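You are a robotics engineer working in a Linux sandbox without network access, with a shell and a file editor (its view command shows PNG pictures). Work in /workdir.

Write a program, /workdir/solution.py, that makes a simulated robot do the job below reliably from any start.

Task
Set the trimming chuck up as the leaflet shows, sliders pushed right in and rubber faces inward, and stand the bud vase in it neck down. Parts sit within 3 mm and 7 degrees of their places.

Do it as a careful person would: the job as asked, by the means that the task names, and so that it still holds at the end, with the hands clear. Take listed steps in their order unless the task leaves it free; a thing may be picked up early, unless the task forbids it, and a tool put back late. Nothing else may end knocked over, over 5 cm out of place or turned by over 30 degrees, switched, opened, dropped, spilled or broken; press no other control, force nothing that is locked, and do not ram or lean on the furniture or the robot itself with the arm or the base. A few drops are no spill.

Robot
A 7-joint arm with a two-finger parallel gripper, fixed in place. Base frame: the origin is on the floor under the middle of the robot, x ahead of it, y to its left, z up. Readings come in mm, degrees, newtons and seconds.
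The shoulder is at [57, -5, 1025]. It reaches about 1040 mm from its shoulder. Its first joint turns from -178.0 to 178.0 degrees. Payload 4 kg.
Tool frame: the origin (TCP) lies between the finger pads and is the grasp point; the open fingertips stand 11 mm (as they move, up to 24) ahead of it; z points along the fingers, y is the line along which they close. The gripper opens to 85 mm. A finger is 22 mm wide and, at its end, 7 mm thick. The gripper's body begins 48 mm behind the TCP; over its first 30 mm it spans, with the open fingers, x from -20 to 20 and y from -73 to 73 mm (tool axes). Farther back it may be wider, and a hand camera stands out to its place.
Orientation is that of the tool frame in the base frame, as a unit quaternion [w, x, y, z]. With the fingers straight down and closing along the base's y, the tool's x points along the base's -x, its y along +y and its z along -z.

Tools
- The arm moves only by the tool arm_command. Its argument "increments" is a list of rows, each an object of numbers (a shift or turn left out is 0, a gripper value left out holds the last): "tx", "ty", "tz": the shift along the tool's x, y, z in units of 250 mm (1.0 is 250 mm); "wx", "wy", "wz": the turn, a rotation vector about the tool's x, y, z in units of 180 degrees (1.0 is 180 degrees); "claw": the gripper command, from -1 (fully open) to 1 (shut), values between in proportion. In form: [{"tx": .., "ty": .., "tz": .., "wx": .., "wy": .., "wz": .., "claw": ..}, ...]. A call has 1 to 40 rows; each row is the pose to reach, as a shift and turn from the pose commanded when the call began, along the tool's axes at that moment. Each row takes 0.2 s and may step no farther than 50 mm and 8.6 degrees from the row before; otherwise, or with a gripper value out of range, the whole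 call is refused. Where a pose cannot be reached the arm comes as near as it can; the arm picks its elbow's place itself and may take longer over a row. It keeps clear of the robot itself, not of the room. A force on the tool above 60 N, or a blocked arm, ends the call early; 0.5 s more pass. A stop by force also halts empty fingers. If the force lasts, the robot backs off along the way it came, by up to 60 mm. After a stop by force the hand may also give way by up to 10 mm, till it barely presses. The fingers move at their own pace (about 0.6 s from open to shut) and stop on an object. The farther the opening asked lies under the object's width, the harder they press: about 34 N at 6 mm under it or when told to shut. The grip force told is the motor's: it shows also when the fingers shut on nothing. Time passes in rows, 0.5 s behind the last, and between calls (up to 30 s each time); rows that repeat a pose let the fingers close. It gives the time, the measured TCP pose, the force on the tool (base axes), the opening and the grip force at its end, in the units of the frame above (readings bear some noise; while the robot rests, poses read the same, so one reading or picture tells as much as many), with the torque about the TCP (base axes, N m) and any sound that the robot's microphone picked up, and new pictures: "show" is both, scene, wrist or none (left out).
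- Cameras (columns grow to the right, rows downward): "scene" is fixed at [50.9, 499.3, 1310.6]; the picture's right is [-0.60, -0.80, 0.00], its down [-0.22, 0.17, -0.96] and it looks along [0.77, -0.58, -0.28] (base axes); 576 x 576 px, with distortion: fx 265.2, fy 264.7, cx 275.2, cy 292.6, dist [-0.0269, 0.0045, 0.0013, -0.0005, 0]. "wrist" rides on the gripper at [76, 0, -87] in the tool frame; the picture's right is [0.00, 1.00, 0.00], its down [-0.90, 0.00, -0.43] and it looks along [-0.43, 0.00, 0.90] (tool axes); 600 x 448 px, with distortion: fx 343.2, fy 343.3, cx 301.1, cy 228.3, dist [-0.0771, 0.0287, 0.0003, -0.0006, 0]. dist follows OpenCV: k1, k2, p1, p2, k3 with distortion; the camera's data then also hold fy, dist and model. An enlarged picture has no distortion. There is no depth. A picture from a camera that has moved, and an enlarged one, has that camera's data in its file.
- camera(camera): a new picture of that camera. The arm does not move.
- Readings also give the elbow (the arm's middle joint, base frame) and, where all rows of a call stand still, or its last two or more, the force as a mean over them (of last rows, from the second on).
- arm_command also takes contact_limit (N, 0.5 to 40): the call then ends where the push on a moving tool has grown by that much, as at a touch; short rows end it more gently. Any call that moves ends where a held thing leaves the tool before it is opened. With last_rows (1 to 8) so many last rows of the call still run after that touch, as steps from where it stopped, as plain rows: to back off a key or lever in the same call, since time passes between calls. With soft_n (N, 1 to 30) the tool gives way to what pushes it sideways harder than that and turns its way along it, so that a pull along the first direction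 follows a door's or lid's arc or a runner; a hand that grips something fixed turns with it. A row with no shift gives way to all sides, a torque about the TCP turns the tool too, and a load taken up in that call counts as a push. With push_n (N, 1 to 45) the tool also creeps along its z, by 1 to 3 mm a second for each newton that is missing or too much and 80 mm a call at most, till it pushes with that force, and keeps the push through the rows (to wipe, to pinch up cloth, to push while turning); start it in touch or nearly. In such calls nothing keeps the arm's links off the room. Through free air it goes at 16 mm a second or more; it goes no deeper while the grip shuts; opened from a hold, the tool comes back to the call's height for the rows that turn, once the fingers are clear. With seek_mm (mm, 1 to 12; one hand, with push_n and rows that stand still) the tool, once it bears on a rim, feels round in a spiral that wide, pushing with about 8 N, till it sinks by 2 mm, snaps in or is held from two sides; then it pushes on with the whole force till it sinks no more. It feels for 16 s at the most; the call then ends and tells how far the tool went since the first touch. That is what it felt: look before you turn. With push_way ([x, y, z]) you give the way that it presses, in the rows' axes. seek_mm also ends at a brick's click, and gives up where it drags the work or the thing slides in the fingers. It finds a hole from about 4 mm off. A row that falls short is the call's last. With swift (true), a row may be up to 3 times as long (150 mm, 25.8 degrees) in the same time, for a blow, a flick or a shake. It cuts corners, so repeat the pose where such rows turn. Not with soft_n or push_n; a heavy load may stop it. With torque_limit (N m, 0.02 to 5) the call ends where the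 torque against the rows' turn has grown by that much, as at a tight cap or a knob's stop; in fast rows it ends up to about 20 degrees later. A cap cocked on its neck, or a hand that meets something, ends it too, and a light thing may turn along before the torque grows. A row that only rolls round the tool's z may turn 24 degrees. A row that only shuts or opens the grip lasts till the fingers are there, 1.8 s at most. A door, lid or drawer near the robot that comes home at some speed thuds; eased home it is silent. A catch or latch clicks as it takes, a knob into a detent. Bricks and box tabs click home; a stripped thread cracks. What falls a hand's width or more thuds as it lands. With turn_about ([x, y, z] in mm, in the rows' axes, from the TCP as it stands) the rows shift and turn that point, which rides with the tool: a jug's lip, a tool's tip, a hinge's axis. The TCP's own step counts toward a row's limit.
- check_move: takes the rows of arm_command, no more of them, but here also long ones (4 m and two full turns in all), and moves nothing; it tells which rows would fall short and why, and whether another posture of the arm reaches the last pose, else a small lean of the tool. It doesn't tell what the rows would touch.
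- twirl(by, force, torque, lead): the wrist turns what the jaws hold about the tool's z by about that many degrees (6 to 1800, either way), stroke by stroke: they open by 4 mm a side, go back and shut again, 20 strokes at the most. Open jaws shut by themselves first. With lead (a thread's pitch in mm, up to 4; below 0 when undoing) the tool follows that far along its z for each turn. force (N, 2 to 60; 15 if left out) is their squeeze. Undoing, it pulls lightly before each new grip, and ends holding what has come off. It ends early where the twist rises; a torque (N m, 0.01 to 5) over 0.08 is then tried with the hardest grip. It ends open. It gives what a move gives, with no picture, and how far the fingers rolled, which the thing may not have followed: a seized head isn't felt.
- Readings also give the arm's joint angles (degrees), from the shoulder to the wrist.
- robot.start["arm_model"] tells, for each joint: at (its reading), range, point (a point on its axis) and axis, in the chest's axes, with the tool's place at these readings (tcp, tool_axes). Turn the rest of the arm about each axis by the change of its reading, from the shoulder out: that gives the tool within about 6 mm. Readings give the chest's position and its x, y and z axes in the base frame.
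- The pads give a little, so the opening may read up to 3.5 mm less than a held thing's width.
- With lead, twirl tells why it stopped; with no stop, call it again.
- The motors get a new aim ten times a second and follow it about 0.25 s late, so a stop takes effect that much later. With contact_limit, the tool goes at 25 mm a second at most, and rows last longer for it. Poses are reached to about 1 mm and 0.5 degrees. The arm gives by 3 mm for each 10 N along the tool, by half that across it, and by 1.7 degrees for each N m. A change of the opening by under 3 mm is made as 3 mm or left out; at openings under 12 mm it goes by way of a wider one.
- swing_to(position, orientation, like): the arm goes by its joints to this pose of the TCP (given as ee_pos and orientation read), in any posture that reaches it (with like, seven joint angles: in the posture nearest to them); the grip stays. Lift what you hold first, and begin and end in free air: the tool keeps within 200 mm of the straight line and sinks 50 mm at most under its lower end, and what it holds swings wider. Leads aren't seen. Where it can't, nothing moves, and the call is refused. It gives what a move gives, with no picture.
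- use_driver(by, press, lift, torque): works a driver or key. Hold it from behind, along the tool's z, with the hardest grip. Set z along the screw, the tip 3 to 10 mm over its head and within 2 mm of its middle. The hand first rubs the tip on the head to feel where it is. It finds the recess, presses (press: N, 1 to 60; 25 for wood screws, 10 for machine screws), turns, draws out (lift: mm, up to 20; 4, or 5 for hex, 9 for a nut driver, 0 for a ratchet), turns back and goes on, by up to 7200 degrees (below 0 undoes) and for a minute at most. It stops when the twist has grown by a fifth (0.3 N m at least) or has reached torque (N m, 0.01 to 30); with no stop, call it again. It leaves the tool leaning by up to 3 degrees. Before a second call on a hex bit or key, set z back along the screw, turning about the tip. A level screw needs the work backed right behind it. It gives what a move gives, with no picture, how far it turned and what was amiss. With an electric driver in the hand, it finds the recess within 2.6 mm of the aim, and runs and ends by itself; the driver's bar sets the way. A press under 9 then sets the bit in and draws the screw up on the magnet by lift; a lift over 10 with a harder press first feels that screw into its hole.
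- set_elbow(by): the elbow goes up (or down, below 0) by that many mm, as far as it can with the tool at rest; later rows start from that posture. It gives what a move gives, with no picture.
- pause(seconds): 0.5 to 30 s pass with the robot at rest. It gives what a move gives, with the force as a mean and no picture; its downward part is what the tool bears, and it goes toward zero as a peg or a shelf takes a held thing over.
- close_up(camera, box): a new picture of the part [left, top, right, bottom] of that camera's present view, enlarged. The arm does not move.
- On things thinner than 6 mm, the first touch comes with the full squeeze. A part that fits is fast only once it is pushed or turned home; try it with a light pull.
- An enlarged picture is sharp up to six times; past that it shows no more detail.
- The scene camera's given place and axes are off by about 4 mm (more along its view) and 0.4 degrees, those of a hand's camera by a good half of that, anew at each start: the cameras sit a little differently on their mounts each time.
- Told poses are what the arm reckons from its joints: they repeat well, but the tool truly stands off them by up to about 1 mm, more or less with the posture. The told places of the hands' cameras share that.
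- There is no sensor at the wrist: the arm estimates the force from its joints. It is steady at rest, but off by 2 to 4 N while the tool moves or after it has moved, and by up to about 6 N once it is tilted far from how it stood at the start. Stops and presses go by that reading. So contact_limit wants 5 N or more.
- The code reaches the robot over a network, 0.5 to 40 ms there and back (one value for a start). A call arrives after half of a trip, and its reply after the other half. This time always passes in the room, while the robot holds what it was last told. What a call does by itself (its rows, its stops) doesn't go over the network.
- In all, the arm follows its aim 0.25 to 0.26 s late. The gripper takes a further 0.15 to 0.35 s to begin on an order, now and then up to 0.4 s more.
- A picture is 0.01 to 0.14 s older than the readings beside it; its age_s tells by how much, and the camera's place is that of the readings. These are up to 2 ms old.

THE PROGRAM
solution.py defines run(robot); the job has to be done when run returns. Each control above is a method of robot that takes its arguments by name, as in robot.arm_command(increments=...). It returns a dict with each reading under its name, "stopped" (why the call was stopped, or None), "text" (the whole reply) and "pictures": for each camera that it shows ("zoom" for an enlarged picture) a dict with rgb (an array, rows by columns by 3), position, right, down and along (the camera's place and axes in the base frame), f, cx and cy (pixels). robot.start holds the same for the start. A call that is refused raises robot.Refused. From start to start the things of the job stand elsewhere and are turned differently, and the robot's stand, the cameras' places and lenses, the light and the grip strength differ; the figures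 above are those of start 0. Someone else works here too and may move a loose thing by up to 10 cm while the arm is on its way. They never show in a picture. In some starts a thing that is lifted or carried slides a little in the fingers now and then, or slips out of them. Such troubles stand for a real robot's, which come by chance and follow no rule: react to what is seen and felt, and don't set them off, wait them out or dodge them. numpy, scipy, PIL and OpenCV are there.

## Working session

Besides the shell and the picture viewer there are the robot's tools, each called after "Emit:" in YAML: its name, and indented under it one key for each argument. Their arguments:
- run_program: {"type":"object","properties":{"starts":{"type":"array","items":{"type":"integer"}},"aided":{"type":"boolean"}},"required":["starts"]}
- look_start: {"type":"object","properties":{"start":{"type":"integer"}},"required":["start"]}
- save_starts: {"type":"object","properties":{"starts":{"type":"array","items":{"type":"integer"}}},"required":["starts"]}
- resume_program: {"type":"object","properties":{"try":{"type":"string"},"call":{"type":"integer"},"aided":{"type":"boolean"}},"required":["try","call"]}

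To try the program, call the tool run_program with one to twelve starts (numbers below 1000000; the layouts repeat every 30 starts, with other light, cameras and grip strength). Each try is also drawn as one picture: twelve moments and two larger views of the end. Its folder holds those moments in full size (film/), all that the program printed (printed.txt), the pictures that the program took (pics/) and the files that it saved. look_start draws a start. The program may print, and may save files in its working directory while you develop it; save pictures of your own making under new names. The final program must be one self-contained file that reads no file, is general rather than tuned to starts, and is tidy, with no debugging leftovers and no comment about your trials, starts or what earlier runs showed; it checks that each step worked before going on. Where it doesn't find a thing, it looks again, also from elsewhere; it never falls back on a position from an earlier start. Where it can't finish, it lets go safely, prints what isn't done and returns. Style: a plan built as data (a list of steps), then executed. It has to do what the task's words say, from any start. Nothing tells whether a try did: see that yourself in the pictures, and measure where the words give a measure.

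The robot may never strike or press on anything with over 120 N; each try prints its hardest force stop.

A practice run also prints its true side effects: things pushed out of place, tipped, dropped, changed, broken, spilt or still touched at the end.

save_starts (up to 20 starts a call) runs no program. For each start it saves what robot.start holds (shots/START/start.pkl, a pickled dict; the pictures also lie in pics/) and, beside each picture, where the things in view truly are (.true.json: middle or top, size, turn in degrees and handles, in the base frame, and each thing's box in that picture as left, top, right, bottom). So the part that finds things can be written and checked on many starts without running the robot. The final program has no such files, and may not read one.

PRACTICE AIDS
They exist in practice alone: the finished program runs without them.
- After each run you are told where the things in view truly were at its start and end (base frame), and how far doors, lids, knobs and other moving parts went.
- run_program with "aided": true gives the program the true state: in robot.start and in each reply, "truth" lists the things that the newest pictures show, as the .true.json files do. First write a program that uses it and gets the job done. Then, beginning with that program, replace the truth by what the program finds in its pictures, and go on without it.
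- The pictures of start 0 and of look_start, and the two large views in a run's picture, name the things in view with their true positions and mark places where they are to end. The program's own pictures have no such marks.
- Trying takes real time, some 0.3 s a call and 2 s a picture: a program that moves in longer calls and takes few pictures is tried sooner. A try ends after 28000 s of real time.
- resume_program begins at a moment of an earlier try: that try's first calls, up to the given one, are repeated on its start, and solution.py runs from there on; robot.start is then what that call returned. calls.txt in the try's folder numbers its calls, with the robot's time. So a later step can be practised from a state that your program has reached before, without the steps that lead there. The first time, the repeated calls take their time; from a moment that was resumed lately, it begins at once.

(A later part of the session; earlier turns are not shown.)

```bash
cd /workdir; cat dev/src/4_finders* dev/src/5_reach* dev/src/6_planner*
```

```text
# -------------------------------------------------------------------------------------- finding

CELL, GRID_CORNER, GRID_SIZE = 2.5, np.array([50.0, -600.0]), (440, 580)      # a raster seen from above
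LEAFLET_SLOPE = 2.0


def cells(points):
    return (np.asarray(points)[..., :2] - GRID_CORNER) / CELL


def cell_place(row, column):
    return GRID_CORNER + CELL * np.array([column, row])


def from_above(views, masks, height, slope=(0, 0)):
    """For each cell of a plane: the share of the views in which it is masked, and their count."""
    total, seen = np.zeros(GRID_SIZE[::-1], np.float32), np.zeros(GRID_SIZE[::-1], np.float32)
    plane = np.array([(CELL, 0, GRID_CORNER[0]), (0, CELL, GRID_CORNER[1]), (*slope, height), (0, 0, 1)])
    for view, mask in zip(views, masks):
        for layer, image in ((total, mask & view.open), (seen, view.open)):
            layer += cv2.warpPerspective(image.astype(np.float32), view.onto(plane), GRID_SIZE,
                                         flags=cv2.INTER_LINEAR | cv2.WARP_INVERSE_MAP)
    return total / np.maximum(seen, 0.5), seen


def colour_from_above(views, colour, height):
    return from_above(views, [view.masks[colour] for view in views], height)[0]


def ring_mean(image, inner, outer):
    span = np.arange(-int(outer / CELL), int(outer / CELL) + 1) * CELL
    radius = np.hypot(*np.meshgrid(span, span))
    kernel = ((radius >= inner) & (radius <= outer)).astype(np.float32)
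    return cv2.filter2D(image, -1, kernel / kernel.sum(), borderType=cv2.BORDER_CONSTANT)


def find_plate(views, levels):
    """The plate, a disc with a dark hub, on a table at about one of the levels; None if it isn't seen."""
    best = (0, None)
    for level in levels:
        green, dark = (colour_from_above(views, colour, level + HUB_TOP) for colour in ('green', 'dark'))
        likeness = (np.minimum(ring_mean(green, 120, 136), 0.7) * 2 - 2 * ring_mean(green * (1 - dark), 45, 110)
                    + ring_mean(dark, 0, 38) - ring_mean(dark, 48, 110))
        if likeness.max() > best[0]:
            best = likeness.max(), shift(*cell_place(*np.unravel_index(likeness.argmax(), likeness.shape)), level)
    if best[0] < 1:
        return None
    spread = (20, 20, 20 if len(levels) > 1 else 0.01, 0.01, 0.01, 20)
    fits = [refine(views, Thing(PLATE, best[1] @ turn(z=yaw)), (9, 5, 3), spread=spread) for yaw in range(0, 120, 15)]
    plate = refine(views, max(fits, key=lambda fit: support(views, PLATE, fit.pose)), (3, 2), spread=spread)
    return plate if support(views, PLATE, plate.pose) > 0.3 else None


def calibrate(views, plate):
    """Corrects the camera's mount from views of the plate from several sides; returns the plate."""
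    def placed(x, k):
        eye = views[k].pose
        return (eye @ inv(twist(x[4:10])) @ shift(*x[10 + 3 * k:13 + 3 * k]) @ inv(eye)
                @ plate.pose @ shift(*x[:3]) @ turn(z=x[3]))

    x = align(views, PLATE, placed, [20] * 4 + [1.5] * 3 + [0.2] * 3 + [0.3] * 3 * len(views), (6, 4, 2, 1.5, 1))
    views[0].camera.offset = views[0].camera.offset @ twist(x[4:10])
    return Thing(PLATE, plate.pose @ shift(*x[:3]) @ turn(z=x[3]))


def table_top(views, plate):
    """The cells in which bare table is seen, and those of the whole top with what stands on it."""
    share, seen = from_above(views, [view.masks['green'] for view in views], plate.pose[2, 3])
    bare = cv2.morphologyEx((share * seen > 0.6).astype(np.uint8), cv2.MORPH_OPEN, disc(4))
    top = bare.copy()
    fill(top, cells(apply(plate.pose, PLATE.corners)), 1)
    labels, _ = ndimage.label(top)
    top = (labels == labels[tuple(cells(plate.middle).astype(int)[::-1])]).astype(np.uint8)
    top = ndimage.binary_fill_holes(cv2.morphologyEx(top, cv2.MORPH_CLOSE, disc(40 / CELL)))
    return (bare > 0) & top, top


def climb(views, thing, ignored, axes=(0, 1, 5)):
    """Shifts and turns a thing, along and about the given axes, till its silhouette agrees best."""
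    best = overlap(views, thing, ignored), thing
    for size, axis, sign in product((4, 4, 2, 1), axes, (1, -1)):
        for _ in range(4):
            pivot, move = shift(*best[1].middle), twist(sign * size * np.diag((1, 1, 1, 2.5, 2.5, 2.5))[axis])
            moved = Thing(thing.shape, pivot @ move @ inv(pivot) @ best[1].pose)
            score = overlap(views, moved, ignored)
            if score <= best[0]:
                break
            best = score, moved
    return best


def facing(views, point):
    """The views that have the point in free sight."""
    chosen = []
    for view in views:
        pixel = view.project(point[None])[0][0].round().astype(int)
        if (pixel > 5).all() and (pixel < view.size - 5).all() and view.open[pixel[1], pixel[0]]:
            chosen.append(view)
    return chosen


def screens(views, others):
    """For each view, the pixels taken up by things that may hide or mimic the one sought."""
    return [view.cover([other for other in others if other.shape not in (PLATE, BLOCK)]) > 0 for view in views]


def likeness(views, thing, others, ignored=None):
    """How well the pictures bear out that the thing is there, from 0 to 1."""
    edges = support(views, thing.shape, thing.pose, others)
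    if thing.shape is ROD:
        return edges
    return (edges + 2 * overlap(views, thing, ignored or screens(views, others))) / 3


def best_fit(views, guesses, others, ignored, spread):
    """Of scored guesses, the one that fits best once refined, with its new score."""
    best = 0, None
    for score, thing in guesses:
        if score > max(score for score, _ in guesses) - 0.12:
            thing = refine(views, thing, (3, 1.5), others, spread)
            best = max(best, (likeness(views, thing, others, ignored), thing), key=lambda pair: pair[0])
    return best


def at_rest(views, shape, spot, rests, others):
    """The best pose of a shape that lies flat, in one of the rests, at about the spot; with its score."""
    ignored, guesses = screens(views, others), []
    for rest in rests:
        turns = yaws(1 if shape is VASE and rest is shape.rests[0] else 24)
        things = [Thing(shape, shift(*spot) @ yaw @ rest) for yaw in turns]
        scores = np.array([overlap(views, thing, ignored) for thing in things])
        peaks = np.flatnonzero((scores >= np.roll(scores, 1)) & (scores >= np.roll(scores, -1)) & (scores > 0.2))
        guesses += [climb(views, things[k], ignored) for k in sorted(peaks, key=lambda k: -scores[k])[:4]]
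    return best_fit(views, guesses, others, ignored, (20, 20, 5, 0.01, 0.01, 20) if shape is VASE else ON_TOP)


def anyhow(views, shape, spot, others):
    """The best pose of a shape that leans or lies in any way with its middle at about the spot; with its score."""
    ignored, into = screens(views, others), shift(*-shape.middle)
    things = [Thing(shape, frame(turned, spot) @ into) for turned in Rotation.random(250, random_state=0).as_matrix()]
    things.sort(key=lambda thing: -overlap(views, thing, ignored))
    guesses = [climb(views, thing, ignored, range(6)) for thing in things[:5]]
    centred = max(guesses, key=lambda pair: pair[0])[1].pose @ inv(into)
    turns = Rotation.create_group('O').as_matrix() if shape in (SLIDER, JAW) else [np.eye(3), turn(x=180)[:3, :3]]
    guesses = [climb(views, Thing(shape, centred @ frame(turned) @ into), ignored, range(6)) for turned in turns]
    return best_fit(views, guesses, others, ignored, [20] * 6)


def spots(views, shape, heights, region, others, count):
    """The places over the region where the shape's colour gathers, the likeliest first."""
    masks = [view.masks[shape.colour] & ~screen for view, screen in zip(views, screens(views, others))]
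    blur = max(0.3 * np.ptp(shape.corners, axis=0).min(), 6) / CELL
    shares = (from_above(views, masks, height)[0] for height in heights)
    merits = np.array([cv2.GaussianBlur(share, (0, 0), blur) - ring_mean(share, shape.radius + 5, shape.radius + 20)
                       for share in shares])
    merit = merits.max(0)
    peaks = np.argwhere((merit == ndimage.maximum_filter(merit, int(30 / CELL))) & (merit > 0.2) & region)
    return [np.r_[cell_place(row, column), heights[merits[:, row, column].argmax()]]
            for row, column in sorted(peaks, key=lambda peak: -merit[tuple(peak)])[:count]]


def distinct(scored, count, least):
    """The best of some scored things, each place once."""
    found = []
    for score, thing in sorted(scored, key=lambda pair: -pair[0]):
        if score > least and all(norm(thing.middle - other.middle) > 0.8 * thing.shape.radius for other in found):
            found.append(thing)
    return found[:count]


def find_standing(views, shape, count, level, region, others):
    """Up to count things of a shape that stand upright on the table."""
    scored = [at_rest(facing(views, spot), shape, np.r_[spot[:2], level], shape.rests[:1], others)
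              for spot in spots(views, shape, [level + 0.7 * shape.corners[:, 2].max()], region, others, count + 3)]
    return distinct(scored, count, 0.68)


def find_fallen(views, shape, count, plate, region, others):
    """Up to count things of a shape that have come to lie in any way, on the table or on the chuck."""
    level, scored = plate.pose[2, 3], []
    for spot in spots(views, shape, level + np.arange(6, 130, 8), region, others, count + 3):
        near = sorted(facing(views, spot), key=lambda view: view.project(spot[None])[1][0])[:6]
        out = norm(spot[:2] - plate.middle[:2])
        under = HUB_TOP if out < 40 else PLATE_TOP if out < PLATE_RADIUS else 0
        flat = at_rest(near, shape, np.r_[spot[:2], level + under], shape.rests, others)
        score, leaning = anyhow(near, shape, spot, others)
        trace('fallen', shape.name, spot, flat[0], flat[1] or '', score, leaning or '')
        scored.append(flat if flat[0] > score - 0.04 else (score, leaning))
        if len(distinct(scored, count, 0.75)) == count:
            break
    return distinct(scored, count, 0.6)


def leaflet_heights(views, level, top):
    """How high the leaflets rise: they stand at the edge of the free table and lean away from it."""
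    heights = np.zeros(top.shape, np.float32)
    pale = ((colour_from_above(views, 'pale', level) > 0.5) & ~top).astype(np.uint8)
    pale = cv2.morphologyEx(cv2.morphologyEx(pale, cv2.MORPH_OPEN, disc(2)), cv2.MORPH_CLOSE, disc(8))
    columns, rows = np.meshgrid(*map(np.arange, GRID_SIZE))
    beside = cv2.dilate(top.astype(np.uint8), disc(6))
    for outline in cv2.findContours(pale, cv2.RETR_EXTERNAL, cv2.CHAIN_APPROX_SIMPLE)[0]:
        hull = cv2.convexHull(outline)
        if cv2.contourArea(hull) * CELL ** 2 < 5000:
            continue
        corners = cv2.approxPolyDP(hull, 2.0, True)[:, 0].astype(float)
        feet = []
        for a, b in zip(corners, np.roll(corners, -1, 0)):
            inward = (b - a)[::-1] * (1, -1) / norm(b - a)
            inward *= np.sign(inward @ (corners.mean(0) - a))
            away = (a + b) / 2 - cells(SHOULDER)
            touch = beside[tuple(np.linspace(a, b, 20).astype(int).T[::-1])].mean()
            feet.append((norm(b - a) * touch * max(0.0, inward @ away / norm(away)) ** 2, a, inward))
        merit, a, inward = max(feet, key=lambda foot: foot[0])
        if merit > 10:
            area = np.zeros(top.shape, np.uint8)
            fill(area, corners, 1)
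            behind, along = (((columns - a[0]) * x + (rows - a[1]) * y) * CELL for x, y in (inward, inward[::-1] * (1, -1)))
            sheet = from_above(views, [view.masks['pale'] for view in views], level + LEAFLET_SLOPE * behind[0, 0],
                               LEAFLET_SLOPE * CELL * inward)[0] > 0.5
            span = along[(cv2.morphologyEx(area * sheet, cv2.MORPH_OPEN, disc(1)) > 0) & (behind < 60)]
            if len(span):
                inside = (along > span.min() - 4) & (along < span.max() + 4) & (behind > -4) & (behind < 200)
                heights = np.maximum(heights, inside * np.clip(12 + LEAFLET_SLOPE * behind, 0, 280))
    return heights.astype(np.float32)


def other_heights(views, level, top, known):
    """How high the things that are not part of the job may be: as far as no view sees past them."""
    clear = [view.masks['green'] | (cv2.dilate(view.cover(known), disc(3)) > 0) for view in views]
    standing = np.zeros(top.shape, np.uint8)
    fill(standing, np.argwhere(top)[:, ::-1].astype(float), 1)
    heights = np.zeros(top.shape, np.float32)
    for height in range(5, 170, 10):
        share, seen = from_above(views, clear, level + height)
        standing &= (share * seen < 0.6) & (seen > 0.5)
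        standing = cv2.morphologyEx(standing, cv2.MORPH_OPEN, disc(1 if height > 5 else 2))
        heights[standing > 0] = height + 10
    return heights


# ---------------------------------------------------------------------------------------- reach

SHOULDER = np.array([60.0, 0.0, 1025.0])
UPPER_ARM, FOREARM, HAND_LENGTH, STRETCH = 420.8, 314.3, 309.5, 718.0
DOWN = turn(x=180)


def wrist_of(pose):
    """The wrist's place, seen from the shoulder."""
    return pose[:3, 3] - HAND_LENGTH * pose[:3, 2] - SHOULDER


def lean_and_yaw(pose):
    """Splits a hand pose into a lean off the vertical and a yaw that is within the last joint's range."""
    fingers = pose[:3, 2]
    axis = np.array([fingers[1], -fingers[0], 0.0])
    lean = axis / max(norm(axis), 1e-9) * np.degrees(np.arctan2(norm(axis), -fingers[2]))
    bearing = heading(wrist_of(pose))
    return lean, bearing + wrap(heading((spin(-lean) @ pose)[:3, 0]) - bearing)


def strain(pose):
    """How awkward a hand pose is for the arm with its elbow up; infinite where it cannot be taken."""
    wrist, fingers = wrist_of(pose), pose[:3, 2]
    span, level = norm(wrist), norm(wrist[:2])
    if span > STRETCH or level < 230 or fingers[2] > 0.05:
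        return np.inf
    outward = np.r_[wrist[:2] / level, 0]
    slope = np.arctan2(wrist[2], level) - np.arccos((span ** 2 + FOREARM ** 2 - UPPER_ARM ** 2) / (2 * span * FOREARM))
    forearm = np.cos(slope) * outward + (0, 0, np.sin(slope))
    under = np.sin(slope) * outward - (0, 0, np.cos(slope))
    bend = np.degrees(np.arccos(np.clip(forearm @ fingers, -1, 1)))
    roll = abs(lean_and_yaw(pose)[1] - heading(wrist))
    if not 14 < bend < 110 or fingers @ under < 0.05 or roll > 176:
        return np.inf
    return max(0, span - 700) / 25 + max(0, 28 - bend) / 12 + max(0, roll - 90) / 70


def within_reach(pose):
    """The pose, drawn level towards the shoulder as far as the arm's length demands."""
    wrist = wrist_of(pose)
    level = np.sqrt(max((STRETCH + 3) ** 2 - wrist[2] ** 2, 1.0))
    return shift(*wrist[:2] * min(0.0, level / norm(wrist[:2]) - 1)) @ pose


def between(a, b, step=40.0, angle_step=7.5):
    """The rows that lead from pose a straight to pose b."""
    (lean_a, yaw_a), (lean_b, yaw_b) = lean_and_yaw(a), lean_and_yaw(b)
    way, lean, yaw = b[:3, 3] - a[:3, 3], lean_b - lean_a, yaw_b - yaw_a
    count = int(np.ceil(max(1, norm(way) / step, (norm(lean) + abs(yaw)) / angle_step)))
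    return [shift(*a[:3, 3] + u * way) @ spin(lean_a + u * lean) @ turn(z=yaw_a + u * yaw) @ DOWN
            for u in np.arange(1, count + 1) / count]


def looking_at(point, distance, yaw, lean):
    """A hand pose whose camera sees the point ahead of the fingers; yaw and lean count from the arm's plane."""
    camera, sight = np.array([76.0, 0, -87]), np.array([-0.24, 0, 0.97])
    rotation = turn(z=heading(point - SHOULDER)) @ turn(y=-lean) @ turn(z=yaw) @ DOWN
    return shift(*point - apply(rotation, camera + distance * sight)) @ rotation


# ------------------------------------------------------------------------------------- planning

PICK_HOVER, PLACE_HOVER, VASE_HOVER = 55.0, 34.0, 100.0
OPENING = 15.0                                  # how much wider than a part the fingers open


def skin(boxes, spacing):
    """Points all over the faces of some boxes."""
    points = []
    for corners in boxes:
        low, high = corners.min(0), corners.max(0)
        grid = np.array(list(product(*(np.linspace(a, b, int((b - a) / spacing) + 2) for a, b in zip(low, high)))))
        points.append(grid[(np.isclose(grid, low) | np.isclose(grid, high)).any(1)])
    return np.vstack(points)


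@lru_cache(maxsize=None)
def hand_skin(*gaps):
    """Points on the fingers, at each of these openings, and on the rest of the hand."""
    return skin([b for gap in gaps for b in finger_boxes(gap)], 9), skin(palm_boxes(max(gaps)), 18)


@dataclass(eq=False)
class Grasp:
    pose: np.ndarray        # of the TCP, in the part's frame
    width: int
    cost: float


@lru_cache(maxsize=None)
def grasps_of(shape):
    grasps = []
    for rank, (direction, width, point, bites) in enumerate(shape.holds):
        boxes = finger_boxes(width + 1) + palm_boxes(width)
        for side, pitch, (shallow, bite) in product((0, 180), range(-180, 180, 15), enumerate(bites)):
            pose = shift(*point) @ turn(z=direction + side) @ DOWN @ turn(y=pitch) @ shift(z=bite - fingertip(width))
            part = apply(inv(pose), np.vstack([shape.points, shape.corners]))
            if not any(((part > b.min(0)) & (part < b.max(0))).all(1).any() for b in boxes):
                grasps.append(Grasp(pose, width, 1.2 * rank + 0.35 * shallow))
    return grasps


class Space:
    """The heights of all that stands on the table, widened by a small, a middling and a large margin."""

    def __init__(self, ground, things):
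        heights = ground.copy()
        for thing in things:
            for corners, _ in thing.shape.pieces:
                corners, area = apply(thing.pose, corners), np.zeros(ground.shape, np.uint8)
                fill(area, cells(corners), 1)
                heights[area > 0] = np.maximum(heights[area > 0], corners[:, 2].max())
        self.tight, self.fair, self.roomy = (cv2.dilate(heights, disc(cells_wide)) for cells_wide in (1, 3, 6))

    @staticmethod
    def headroom(heights, points):
        column, row = np.clip(cells(points).round().astype(int), 0, np.subtract(GRID_SIZE, 1)).T
        return (points[:, 2] - heights[row, column]).min()

    def site_cost(self, hand, width, hover):
        """How hard it is to come straight down to this hand pose, and to work the fingers there."""
        if hand[2, 2] > 0.05 or abs(hand[2, 1]) > 0.5:
            return np.inf
        cost = max(strain(hand), strain(shift(z=hover) @ hand))
        if cost == np.inf:
            return cost
        fingers, palm = (apply(hand, points) for points in hand_skin(width, width + OPENING))
        if self.headroom(self.tight, fingers) < 2.4 or self.headroom(self.fair, palm) < 5:
            return np.inf
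        return (cost + np.degrees(np.arccos(min(1.0, -hand[2, 2]))) / 40
                + 0.8 * (self.headroom(self.fair, fingers) < 2.4) + 0.3 * (self.headroom(self.roomy, fingers) < 2.4)
                + 1.0 * (self.headroom(self.roomy, palm) < 15))

    def sites(self, thing, grasps, hover):
        """For each grasp its cost at this thing, and the best of the thing's like poses to use."""
        poses = [thing.pose @ like for like in thing.shape.likes]
        costs = np.array([[self.site_cost(pose @ g.pose, g.width, hover) for g in grasps] for pose in poses])
        return costs.min(0), [poses[k] for k in costs.argmin(0)]

    def route(self, start, goal, gap, load):
        """Rows from start to goal that rise as far as needed; load holds points of a carried part."""
        points = np.vstack([*hand_skin(round(gap)), load])
        for level in np.arange(min(start[2, 3], goal[2, 3]), 1200, 12):
            over_start, over_goal = (shift(z=max(0.0, level - pose[2, 3])) @ pose for pose in (start, goal))
            across = [within_reach(pose) for pose in [over_start] + between(over_start, over_goal, 12, 3)]
            if all(self.headroom(self.roomy, apply(pose, points)) > 14 for pose in across):
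                rows = []
                for a, b in ((start, over_start), (over_start, over_goal), (over_goal, goal)):
                    if max(apart(a, b)) > 0.5:
                        rows += [within_reach(pose) for pose in between(a, b, 36) + [b]]
                return rows or [goal]
        raise Trouble('there is no clear way for the hand')

    def parking(self, shape, bare, level, near):
        """The middle of a free patch of the table, where a part may be set down."""
        room = cv2.distanceTransform((bare & (self.tight < level + 1)).astype(np.uint8), cv2.DIST_L2, 5) * CELL
        places = GRID_CORNER + CELL * np.stack(np.meshgrid(*map(np.arange, GRID_SIZE)), -1)
        merit = (np.minimum(room, shape.radius + 55) - 0.5 * np.maximum(0, abs(norm(places - SHOULDER[:2], axis=2) - 510) - 90)
                 - 0.02 * norm(places - near[:2], axis=2) - 1000 * (room < shape.radius + 6))
        return shift(*cell_place(*np.unravel_index(merit.argmax(), merit.shape)), level)


def rough_grasps(thing):
    """Grasps round a thing's middle that need not be square to its faces."""
    grasps = []
    for yaw, pitch, bite in product(yaws(24), range(-45, 46, 15), (8, 2, -4)):
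        pose = inv(thing.pose) @ shift(*thing.middle) @ yaw @ DOWN @ turn(y=pitch)
        width = round(np.ptp(thing.shape.corners @ pose[:3, 1]))
        skew = np.degrees(np.arccos(min(1.0, abs(pose[:3, 1]).max())))
        if width + OPENING <= 85:
            grasps.append(Grasp(pose @ shift(z=bite - fingertip(width)), width, skew / 20 + (8 - bite) / 10))
    return grasps


@dataclass(eq=False)
class Move:
    thing: Thing            # what to take, in that one of its like poses that the grasp refers to
    grasp: Grasp
    direct: bool            # whether it can go straight to its goal, or is first set down for a better grip
    park: Thing = None      # how to set it down, if that matters
```

```bash
cd /workdir; cat dev/src/7_arm*; sed -n 1,260p dev/src/8_job.py
```

```text
# ------------------------------------------------------------------------------------------ arm

class Arm:
    """The robot's controls in terms of poses. aim is the commanded pose, pose the measured one."""

    def __init__(self, robot):
        self.robot = robot
        self.note(robot.start)
        self.aim = self.pose
        self.camera = Camera(inv(self.pose) @ picture_pose(robot.start['pictures']['wrist']))

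    def note(self, reply):
        w, x, y, z = reply['orientation']
        self.pose = frame(Rotation.from_quat([x, y, z, w]).as_matrix(), reply['ee_pos'])
        self.gap = reply['finger_gap']
        return reply

    def send(self, poses, **options):
        steps = [inv(self.aim) @ pose for pose in poses]
        rows = [dict(zip(('tx', 'ty', 'tz', 'wx', 'wy', 'wz'), np.r_[s[:3, 3] / 250, rotvec(s) / 180].tolist()))
                for s in steps]
        reply = self.note(self.robot.arm_command(increments=rows, **options))
        stop = reply['stopped'] or ('a pose is out of reach' if 'out of reach' in reply['text'] else None)
        if stop and 'as much as was asked' not in stop:
            self.aim = self.pose
            raise Trouble(stop)
        return stop

    def follow(self, poses):
        """Runs through the poses in free air."""
        for first in range(0, len(poses), 40):
            part = poses[first:first + 40]
            self.send(part)
            slip, twisted = self.pose[:3, 3] - part[-1][:3, 3], rotvec(inv(part[-1]) @ self.pose)
            self.aim = shift(*slip * (1 if norm(slip) > 2 else 0.25)) @ part[-1] @ spin(twisted * (1 if norm(twisted) > 1.5 else 0.1))

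    def go(self, pose):
        self.follow(between(self.aim, pose) + [pose])

    def feel(self, way, force):
        """Shifts the hand till it meets that much force; tells whether it did."""
        start, way = self.aim, np.asarray(way, float)
        count = int(norm(way) / 40) + 1
        touched = self.send([shift(*way * (k + 1) / count) @ start for k in range(count)], contact_limit=force)
        share = np.clip((self.pose[:3, 3] - start[:3, 3]) @ way / (way @ way), 0, 1) if touched else 1
        self.aim = shift(*way * share) @ start
        return bool(touched)

    def swing(self, pose, posture):
        x, y, z, w = Rotation.from_matrix(pose[:3, :3]).as_quat().tolist()
        self.note(self.robot.swing_to(position=pose[:3, 3].tolist(), orientation=[w, x, y, z], like=posture))
        self.aim = pose

    def grip(self, gap):
        self.note(self.robot.arm_command(increments=[{'claw': float(np.clip(1 - gap / 42.5, -1, 1))}]))

    def picture(self):
        return View(self.robot.camera(camera='wrist')['pictures']['wrist'], self.pose, self.gap, self.camera)

    def close_up(self, points):
        """An enlarged picture of the part of the view that holds these points."""
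        lens = self.robot.start['pictures']['wrist']
        size = np.array(lens['rgb'].shape[1::-1], float)
        seen = apply(inv(self.pose @ self.camera.mount @ self.camera.offset), points)
        pixels = seen[:, :2] / np.maximum(seen[:, 2:], 1.0) * lens['f'] + (lens['cx'], lens['cy'])
        low, high = np.clip([pixels.min(0), pixels.max(0)], 0, size)
        half = size / 2 * np.clip(((high - low + 12) / size).max(), 1 / 6, 0.98)
        middle = np.clip((low + high) / 2, half, size - half)
        reply = self.robot.close_up(camera='wrist', box=np.r_[middle - half, middle + half].round().astype(int).tolist())
        return View(reply['pictures']['zoom'], self.pose, self.gap, self.camera)


# ------------------------------------------------------------------------------------------ job

SURVEY_HEIGHT = 1120.0
ELBOW_UP = [0, 20, 0, 70, 0, 90, 0]
# Bearing, distance and pitch of the hand for pictures of the whole bench.
SURVEY = [(-14, 470, 20), (-14, 540, 35), (12, 540, 35), (12, 470, 20), (38, 470, 20), (38, 540, 35)]
WIDER_SURVEY = [(62, 540, 35), (62, 470, 20), (25, 600, 42), (0, 600, 42), (0, 420, 8), (-38, 470, 20), (-38, 540, 35)]
# Yaw and lean of the hand for pictures of one thing.
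PLATE_VIEWS, BLOCK_VIEWS = [(0, 35), (90, 0), (0, -15), (-90, 0)], [(0, 30)]
NUDGES = [(0, 0), (0, 0), (0, 0.9), (0, -0.9), (1.4, 0), (-1.4, 0), (0, 1.8), (0, -1.8)]
PARTS = {SLIDER: 3, ROD: 3, JAW: 3, VASE: 1}
# How far a part in its place may be shifted and turned; a jaw sags inward on its rod.
PLAY = {SLIDER: (3, 0.5, 0.3, 0.2, 0.3, 1), ROD: (0.3, 0.3, 0.3, 0.7, 0.7, 1), JAW: (1.5, 1.5, 0.3, 0.7, 0.5, 1),
        VASE: (2, 2, 0.5, 0.5, 0.5, 0.01)}
JAW_SAG = turn(y=-4.5)
CHUCK = np.vstack([PLATE.corners, box(-60, 60, -60, 60, 0, 115)])


class Job:
    """What is known of the bench, and the actions on it."""

    def __init__(self, robot):
        self.arm = Arm(robot)
        self.plate = self.block = self.ground = self.bare = None
        self.first_views = []   # the bench before any work
        self.loose = []         # parts that lie about
        self.fitted = {}        # (shape, slot): pose on the plate, in the plate's frame
        self.held = None        # the part in the fingers, with its pose in the tool frame
        self.width = 0          # and its width there

    # what is where

    @property
    def level(self):
        return self.plate.pose[2, 3]

    def on_plate(self, shape, pose):
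        return Thing(shape, self.plate.pose @ pose)

    def assembly(self):
        return [self.on_plate(shape, pose) for (shape, _), pose in self.fitted.items()]

    def things(self, without=None):
        known = [self.plate] + [self.block] * (self.block is not None) + self.assembly() + self.loose
        return [t for t in known if without is None or t.shape is not without.shape or norm(t.middle - without.middle) > 1]

    def space(self, without=None):
        return Space(self.ground, self.things(without))

    def carried(self):
        return Thing(self.held.shape, self.arm.pose @ self.held.pose)

    def in_place(self, shape, slot):
        return (shape, slot) in self.fitted and seated(shape, slot, self.fitted[shape, slot])

    def place_for(self, shape, slot):
        """Where to lower a part: into its slot's mouth, or onto what is already there."""
        if shape is SLIDER:
            return seat(SLIDER, slot) @ shift(SLOT_MOUTH - SLOT_HOME)
        if shape is VASE:
            return seat(VASE, slot)
        under, top = (SLIDER, (0, 0, 36)) if shape is ROD else (ROD, (0, 0, 70))
        off = apply(self.fitted[under, slot], top) - apply(seat(under, slot), top)
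        return shift(*off[:2]) @ seat(shape, slot)

    # moving

    def travel(self, goal):
        if self.ground is None:
            return self.arm.follow([within_reach(pose) for pose in between(self.arm.aim, goal) + [goal]])
        load = np.zeros((0, 3))
        if self.held:
            load = apply(self.held.pose, np.vstack([self.held.shape.corners, self.held.shape.points[::4]]))
        self.arm.follow(self.space().route(self.arm.aim, goal, self.arm.gap, load))
        self.check_hold()

    def rise(self, height):
        self.arm.follow([within_reach(pose) for pose in between(self.arm.aim, shift(z=height) @ self.arm.aim, 30)])

    def check_hold(self):
        if self.held and self.arm.gap < self.width - 4:
            raise Trouble(f'the {self.held.shape.name} is no longer in the fingers')

    # looking

    def sweep(self, stations):
        views = []
        for bearing, distance, pitch in stations:
            self.travel(turn(z=bearing) @ shift(distance, 0, SURVEY_HEIGHT) @ DOWN @ turn(y=pitch))
            views.append(self.arm.picture())
        return views

    def views_of(self, points, stations):
        """Enlarged pictures of these points from several sides."""
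        views, middle, space = [], (points.min(0) + points.max(0)) / 2, self.space()
        for yaw, lean in stations:
            leans = sorted(range(-20, 60, 5), key=lambda other: abs(other - lean))
            poses = (looking_at(middle, 330, yaw, other) for other in leans)
            pose = next((pose for pose in poses if space.site_cost(pose, 70, 0) < np.inf), None)
            if pose is not None:
                self.travel(pose)
                views.append(self.arm.close_up(points))
        return views

    def map_obstacles(self, views):
        """Notes the heights of what is not part of the job; gives the region where parts may lie."""
        self.bare, top = table_top(views, self.plate)
        leaflets = leaflet_heights(views, self.level, top)
        others = other_heights(views, self.level, top, self.things())
        self.ground = np.float32(self.level) + np.where(leaflets > 0, leaflets, others)
        return top & (leaflets == 0)

    def survey(self):
        """Finds the plate, what is on it, the loose parts and the obstacles."""
        known = self.plate
        self.arm.grip(85)
        views = self.sweep(SURVEY)
        if known is None:
            self.arm.camera.balance(views)
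        levels = range(660, 821, 10) if known is None else [self.level]
        plate = find_plate(views, levels)
        if plate is None:
            views += self.sweep(WIDER_SURVEY)
            plate = find_plate(views, levels)
        if plate is None:
            raise Trouble('the chuck plate is not in sight')
        outward = (plate.middle - SHOULDER if known is None else known.pose[:3, 0])
        self.plate = Thing(PLATE, max((plate.pose @ like for like in PLATE.likes), key=lambda pose: pose[:3, 0] @ outward))
        self.map_obstacles(views)
        close = self.views_of(apply(self.plate.pose, CHUCK), PLATE_VIEWS)
        for _ in range(3 if known is None else 0):
            self.plate = calibrate(views + close, self.plate)
        self.inspect(close)
        if not self.gather(views, close):
            views += self.sweep(WIDER_SURVEY)
            self.gather(views, close)
        self.first_views = self.first_views or views + close
        self.map_obstacles(views)
        trace('survey', self.level, *self.things())

    def gather(self, views, close):
        """Finds the loose parts; tells whether all that are needed were found."""
        self.loose, self.block = [], None
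        region = self.map_obstacles(views)

        def missing(shape):
            return max(0, PARTS[shape] - sum(thing.shape is shape for thing in self.things()))

        self.block = next(iter(find_standing(views, BLOCK, 1, self.level, region, self.things())), None)
        if self.block and missing(ROD):
            near = self.views_of(apply(self.block.pose, box(-65, 65, -30, 30, 0, 80)), BLOCK_VIEWS) or views
            self.block = refine(near, self.block, (3, 1.5))
            rods = [Thing(ROD, self.block.pose @ hole) for hole in BLOCK_HOLES]
            trace('rods', np.array([10 * support(near, ROD, rod.pose, [self.block]) for rod in rods]))
            self.loose = [rod for rod in rods if support(near, ROD, rod.pose, [self.block]) > 0.6]
        for shape in filter(missing, (SLIDER, JAW, VASE)):
            self.loose += find_standing(views, shape, missing(shape), self.level, region, self.things())
        for view in views + close:
            view.compare(self.first_views, self.level + PLATE_TOP)
        for shape in filter(missing, (VASE, JAW, SLIDER, ROD)):
            for thing in find_fallen(views + close, shape, missing(shape), self.plate, region, self.things()):
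                pose = inv(self.plate.pose) @ thing.pose
                slot = next((slot for slot in range(PARTS[shape]) if seated(shape, slot, pose)), None)
                if slot is None:
                    self.loose.append(thing)
                else:
                    self.fitted[shape, slot] = seat(shape, slot)
        return not any(map(missing, PARTS))

    def measure(self, views, shape, pose):
        """Fits a part that should stand at a pose on the plate; gives a score and where it does stand."""
        thing, others = self.on_plate(shape, pose @ (JAW_SAG if shape is JAW else np.eye(4))), [self.plate] + self.assembly()
        thing = refine(views, thing, (2.5, 1.5, 1), others, PLAY[shape], thing.pose)
        ignored = screens(views, others)
        if shape is SLIDER:
            ignored = [screen | (view.cover([thing]) > view.cover([Thing(SLIDER_HEAD, thing.pose)]))
                       for view, screen in zip(views, ignored)]
        return likeness(views, thing, others, ignored), inv(self.plate.pose) @ thing.pose

    def inspect(self, views):
        """Finds out, from the top down, which parts are on the plate."""
        self.plate, self.fitted = refine(views, self.plate, (4, 2, 1), self.assembly()), {}
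        for shape, slot in [(VASE, 0)] + list(product((JAW, ROD, SLIDER), range(3))):
            pose = seat(shape, slot)
            if shape is SLIDER:
                pose = max((pose @ shift(x) for x in range(0, 56, 3)), key=lambda p: overlap(views, self.on_plate(shape, p)))
            score, pose = self.measure(views, shape, pose)
            trace('inspect', shape.name, slot, score, apply(inv(seat(shape, slot)) @ pose, shape.middle) - shape.middle, rotvec(inv(seat(shape, slot)) @ pose)) if score > 0.35 else 0
            if score > 0.62:
                self.fitted[shape, slot] = pose
            elif (JAW, slot) in self.fitted:
                self.fitted[shape, slot] = seat(shape, slot)

    def look_again(self, thing):
        """A close look at a part before it is taken; gives it as it lies now."""
        shape, others = thing.shape, [o for o in self.things(thing) if norm(o.middle - thing.middle) < 150]
        in_block = shape is ROD and self.block is not None and thing.upright and norm(thing.middle - self.block.middle) < 60
        around = apply(self.block.pose, BLOCK.corners) if in_block else thing.middle + box(*(-1, 1) * 3) * (shape.radius * 0.6 + 8)
        views = [self.arm.close_up(np.vstack([around, apply(thing.pose, shape.corners)]))]
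        if in_block:
            block = refine(views, self.block, (5, 3, 1.5, 1), [o for o in self.loose if o.shape is ROD])
            thing = Thing(ROD, block.pose @ inv(self.block.pose) @ thing.pose)
            thing = refine(views, thing, (1, 0.7), [block], (0.3, 0.3, 0.01, 0.01, 0.01, 0.5))
            score = min(support(views, ROD, thing.pose, [block]), overlap(views, block))
        else:
            thing = refine(views, thing, (4, 2, 1, 0.7), others, (5, 5, 0.3, 0.05, 0.05, 10))
            score = likeness(views, thing, others)
        trace('look', score, thing)
        if score < 0.55:
            raise Trouble(f'the {shape.name} is not where it was seen')
        return thing

    def look_at_hold(self, lifted=True):
        """Finds how the part sits in the fingers: off to a side when just gripped, maybe slid down once lifted."""
        start, tool = self.carried(), self.arm.pose
        views = [self.arm.close_up(np.vstack([apply(shift(z=up) @ start.pose, start.shape.corners) for up in (3, -8)]))]
        level = np.cross(tool[:3, 1], (0, 0, 1))
        level /= norm(level)
        pivot = frame(np.c_[level, tool[:3, 1], np.cross(level, tool[:3, 1])], apply(tool, (0, 0, 12)))
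        spread = (0.2, 1, 4, 0.1, 1, 0.2) if lifted else (1.5, 1.5, 0.05, 0.1, 0.1, 0.2)
        fits = [refine(views, Thing(start.shape, shift(z=-down) @ start.pose), (3, 1.5, 0.7), (), spread, pivot)
                for down in ((0, 3, 6, 9, 12) if lifted else (0,))]
        scores = [support(views, fit.shape, fit.pose) - 0.01 * norm(fit.middle - start.middle) for fit in fits]
        best = fits[np.argmax(scores)]
        trace('hold' if lifted else 'ref', max(scores), (best.middle - start.middle) @ pivot[:3, :3], rotvec(inv(tool) @ best.pose @ inv(self.held.pose))[1], best)
        if max(scores) < 0.45:
            raise Trouble(f'the {start.shape.name} does not sit well in the fingers')
        self.held = Thing(start.shape, inv(tool) @ best.pose)

    def look_at_plate(self):
        """Measures the plate from where the hand is; gives the picture."""
        others = self.assembly() + ([self.carried()] if self.held else [])
        views = [self.arm.close_up(apply(self.plate.pose, CHUCK))]
        plate = refine(views, self.plate, (4, 2, 1), others, (5, 5, 0.3, 0.01, 0.01, 3))
        score = support(views, PLATE, plate.pose, others)
        trace('plate', score, plate.middle - self.plate.middle, rotvec(inv(self.plate.pose) @ plate.pose)[2])
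        if score < 0.5:
            raise Trouble('the plate is not where it was seen')
        self.plate = plate
        return views

    def confirm(self, shape, slot):
        """Checks that the part just let go is in its place."""
        score, pose = self.measure(self.look_at_plate(), shape, seat(shape, slot))
        self.fitted[shape, slot] = pose
        trace('confirm', slot, score, apply(inv(seat(shape, slot)) @ pose, shape.middle) - shape.middle, rotvec(inv(seat(shape, slot)) @ pose), self.on_plate(shape, pose))
        if score < 0.5 or not self.in_place(shape, slot):
            raise Trouble(f'the {shape.name} is not seen in its place')

    # choosing

    def parks(self, shape):
        """The poses in which a part may be set down on the table; a held one also as it is now turned."""
        spot = self.space().parking(shape, self.bare, self.level, self.plate.middle)
        rests = shape.rests + ([shape.laid(frame(self.carried().pose[:3, :3]))] if self.held else [])
        return [Thing(shape, spot @ yaw @ rest) for rest in rests for yaw in yaws(12)]

    def placing_costs(self, goal, grasps):
        space = self.space()
        costs = space.sites(goal, grasps, VASE_HOVER if goal.shape is VASE else PLACE_HOVER)[0]
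```

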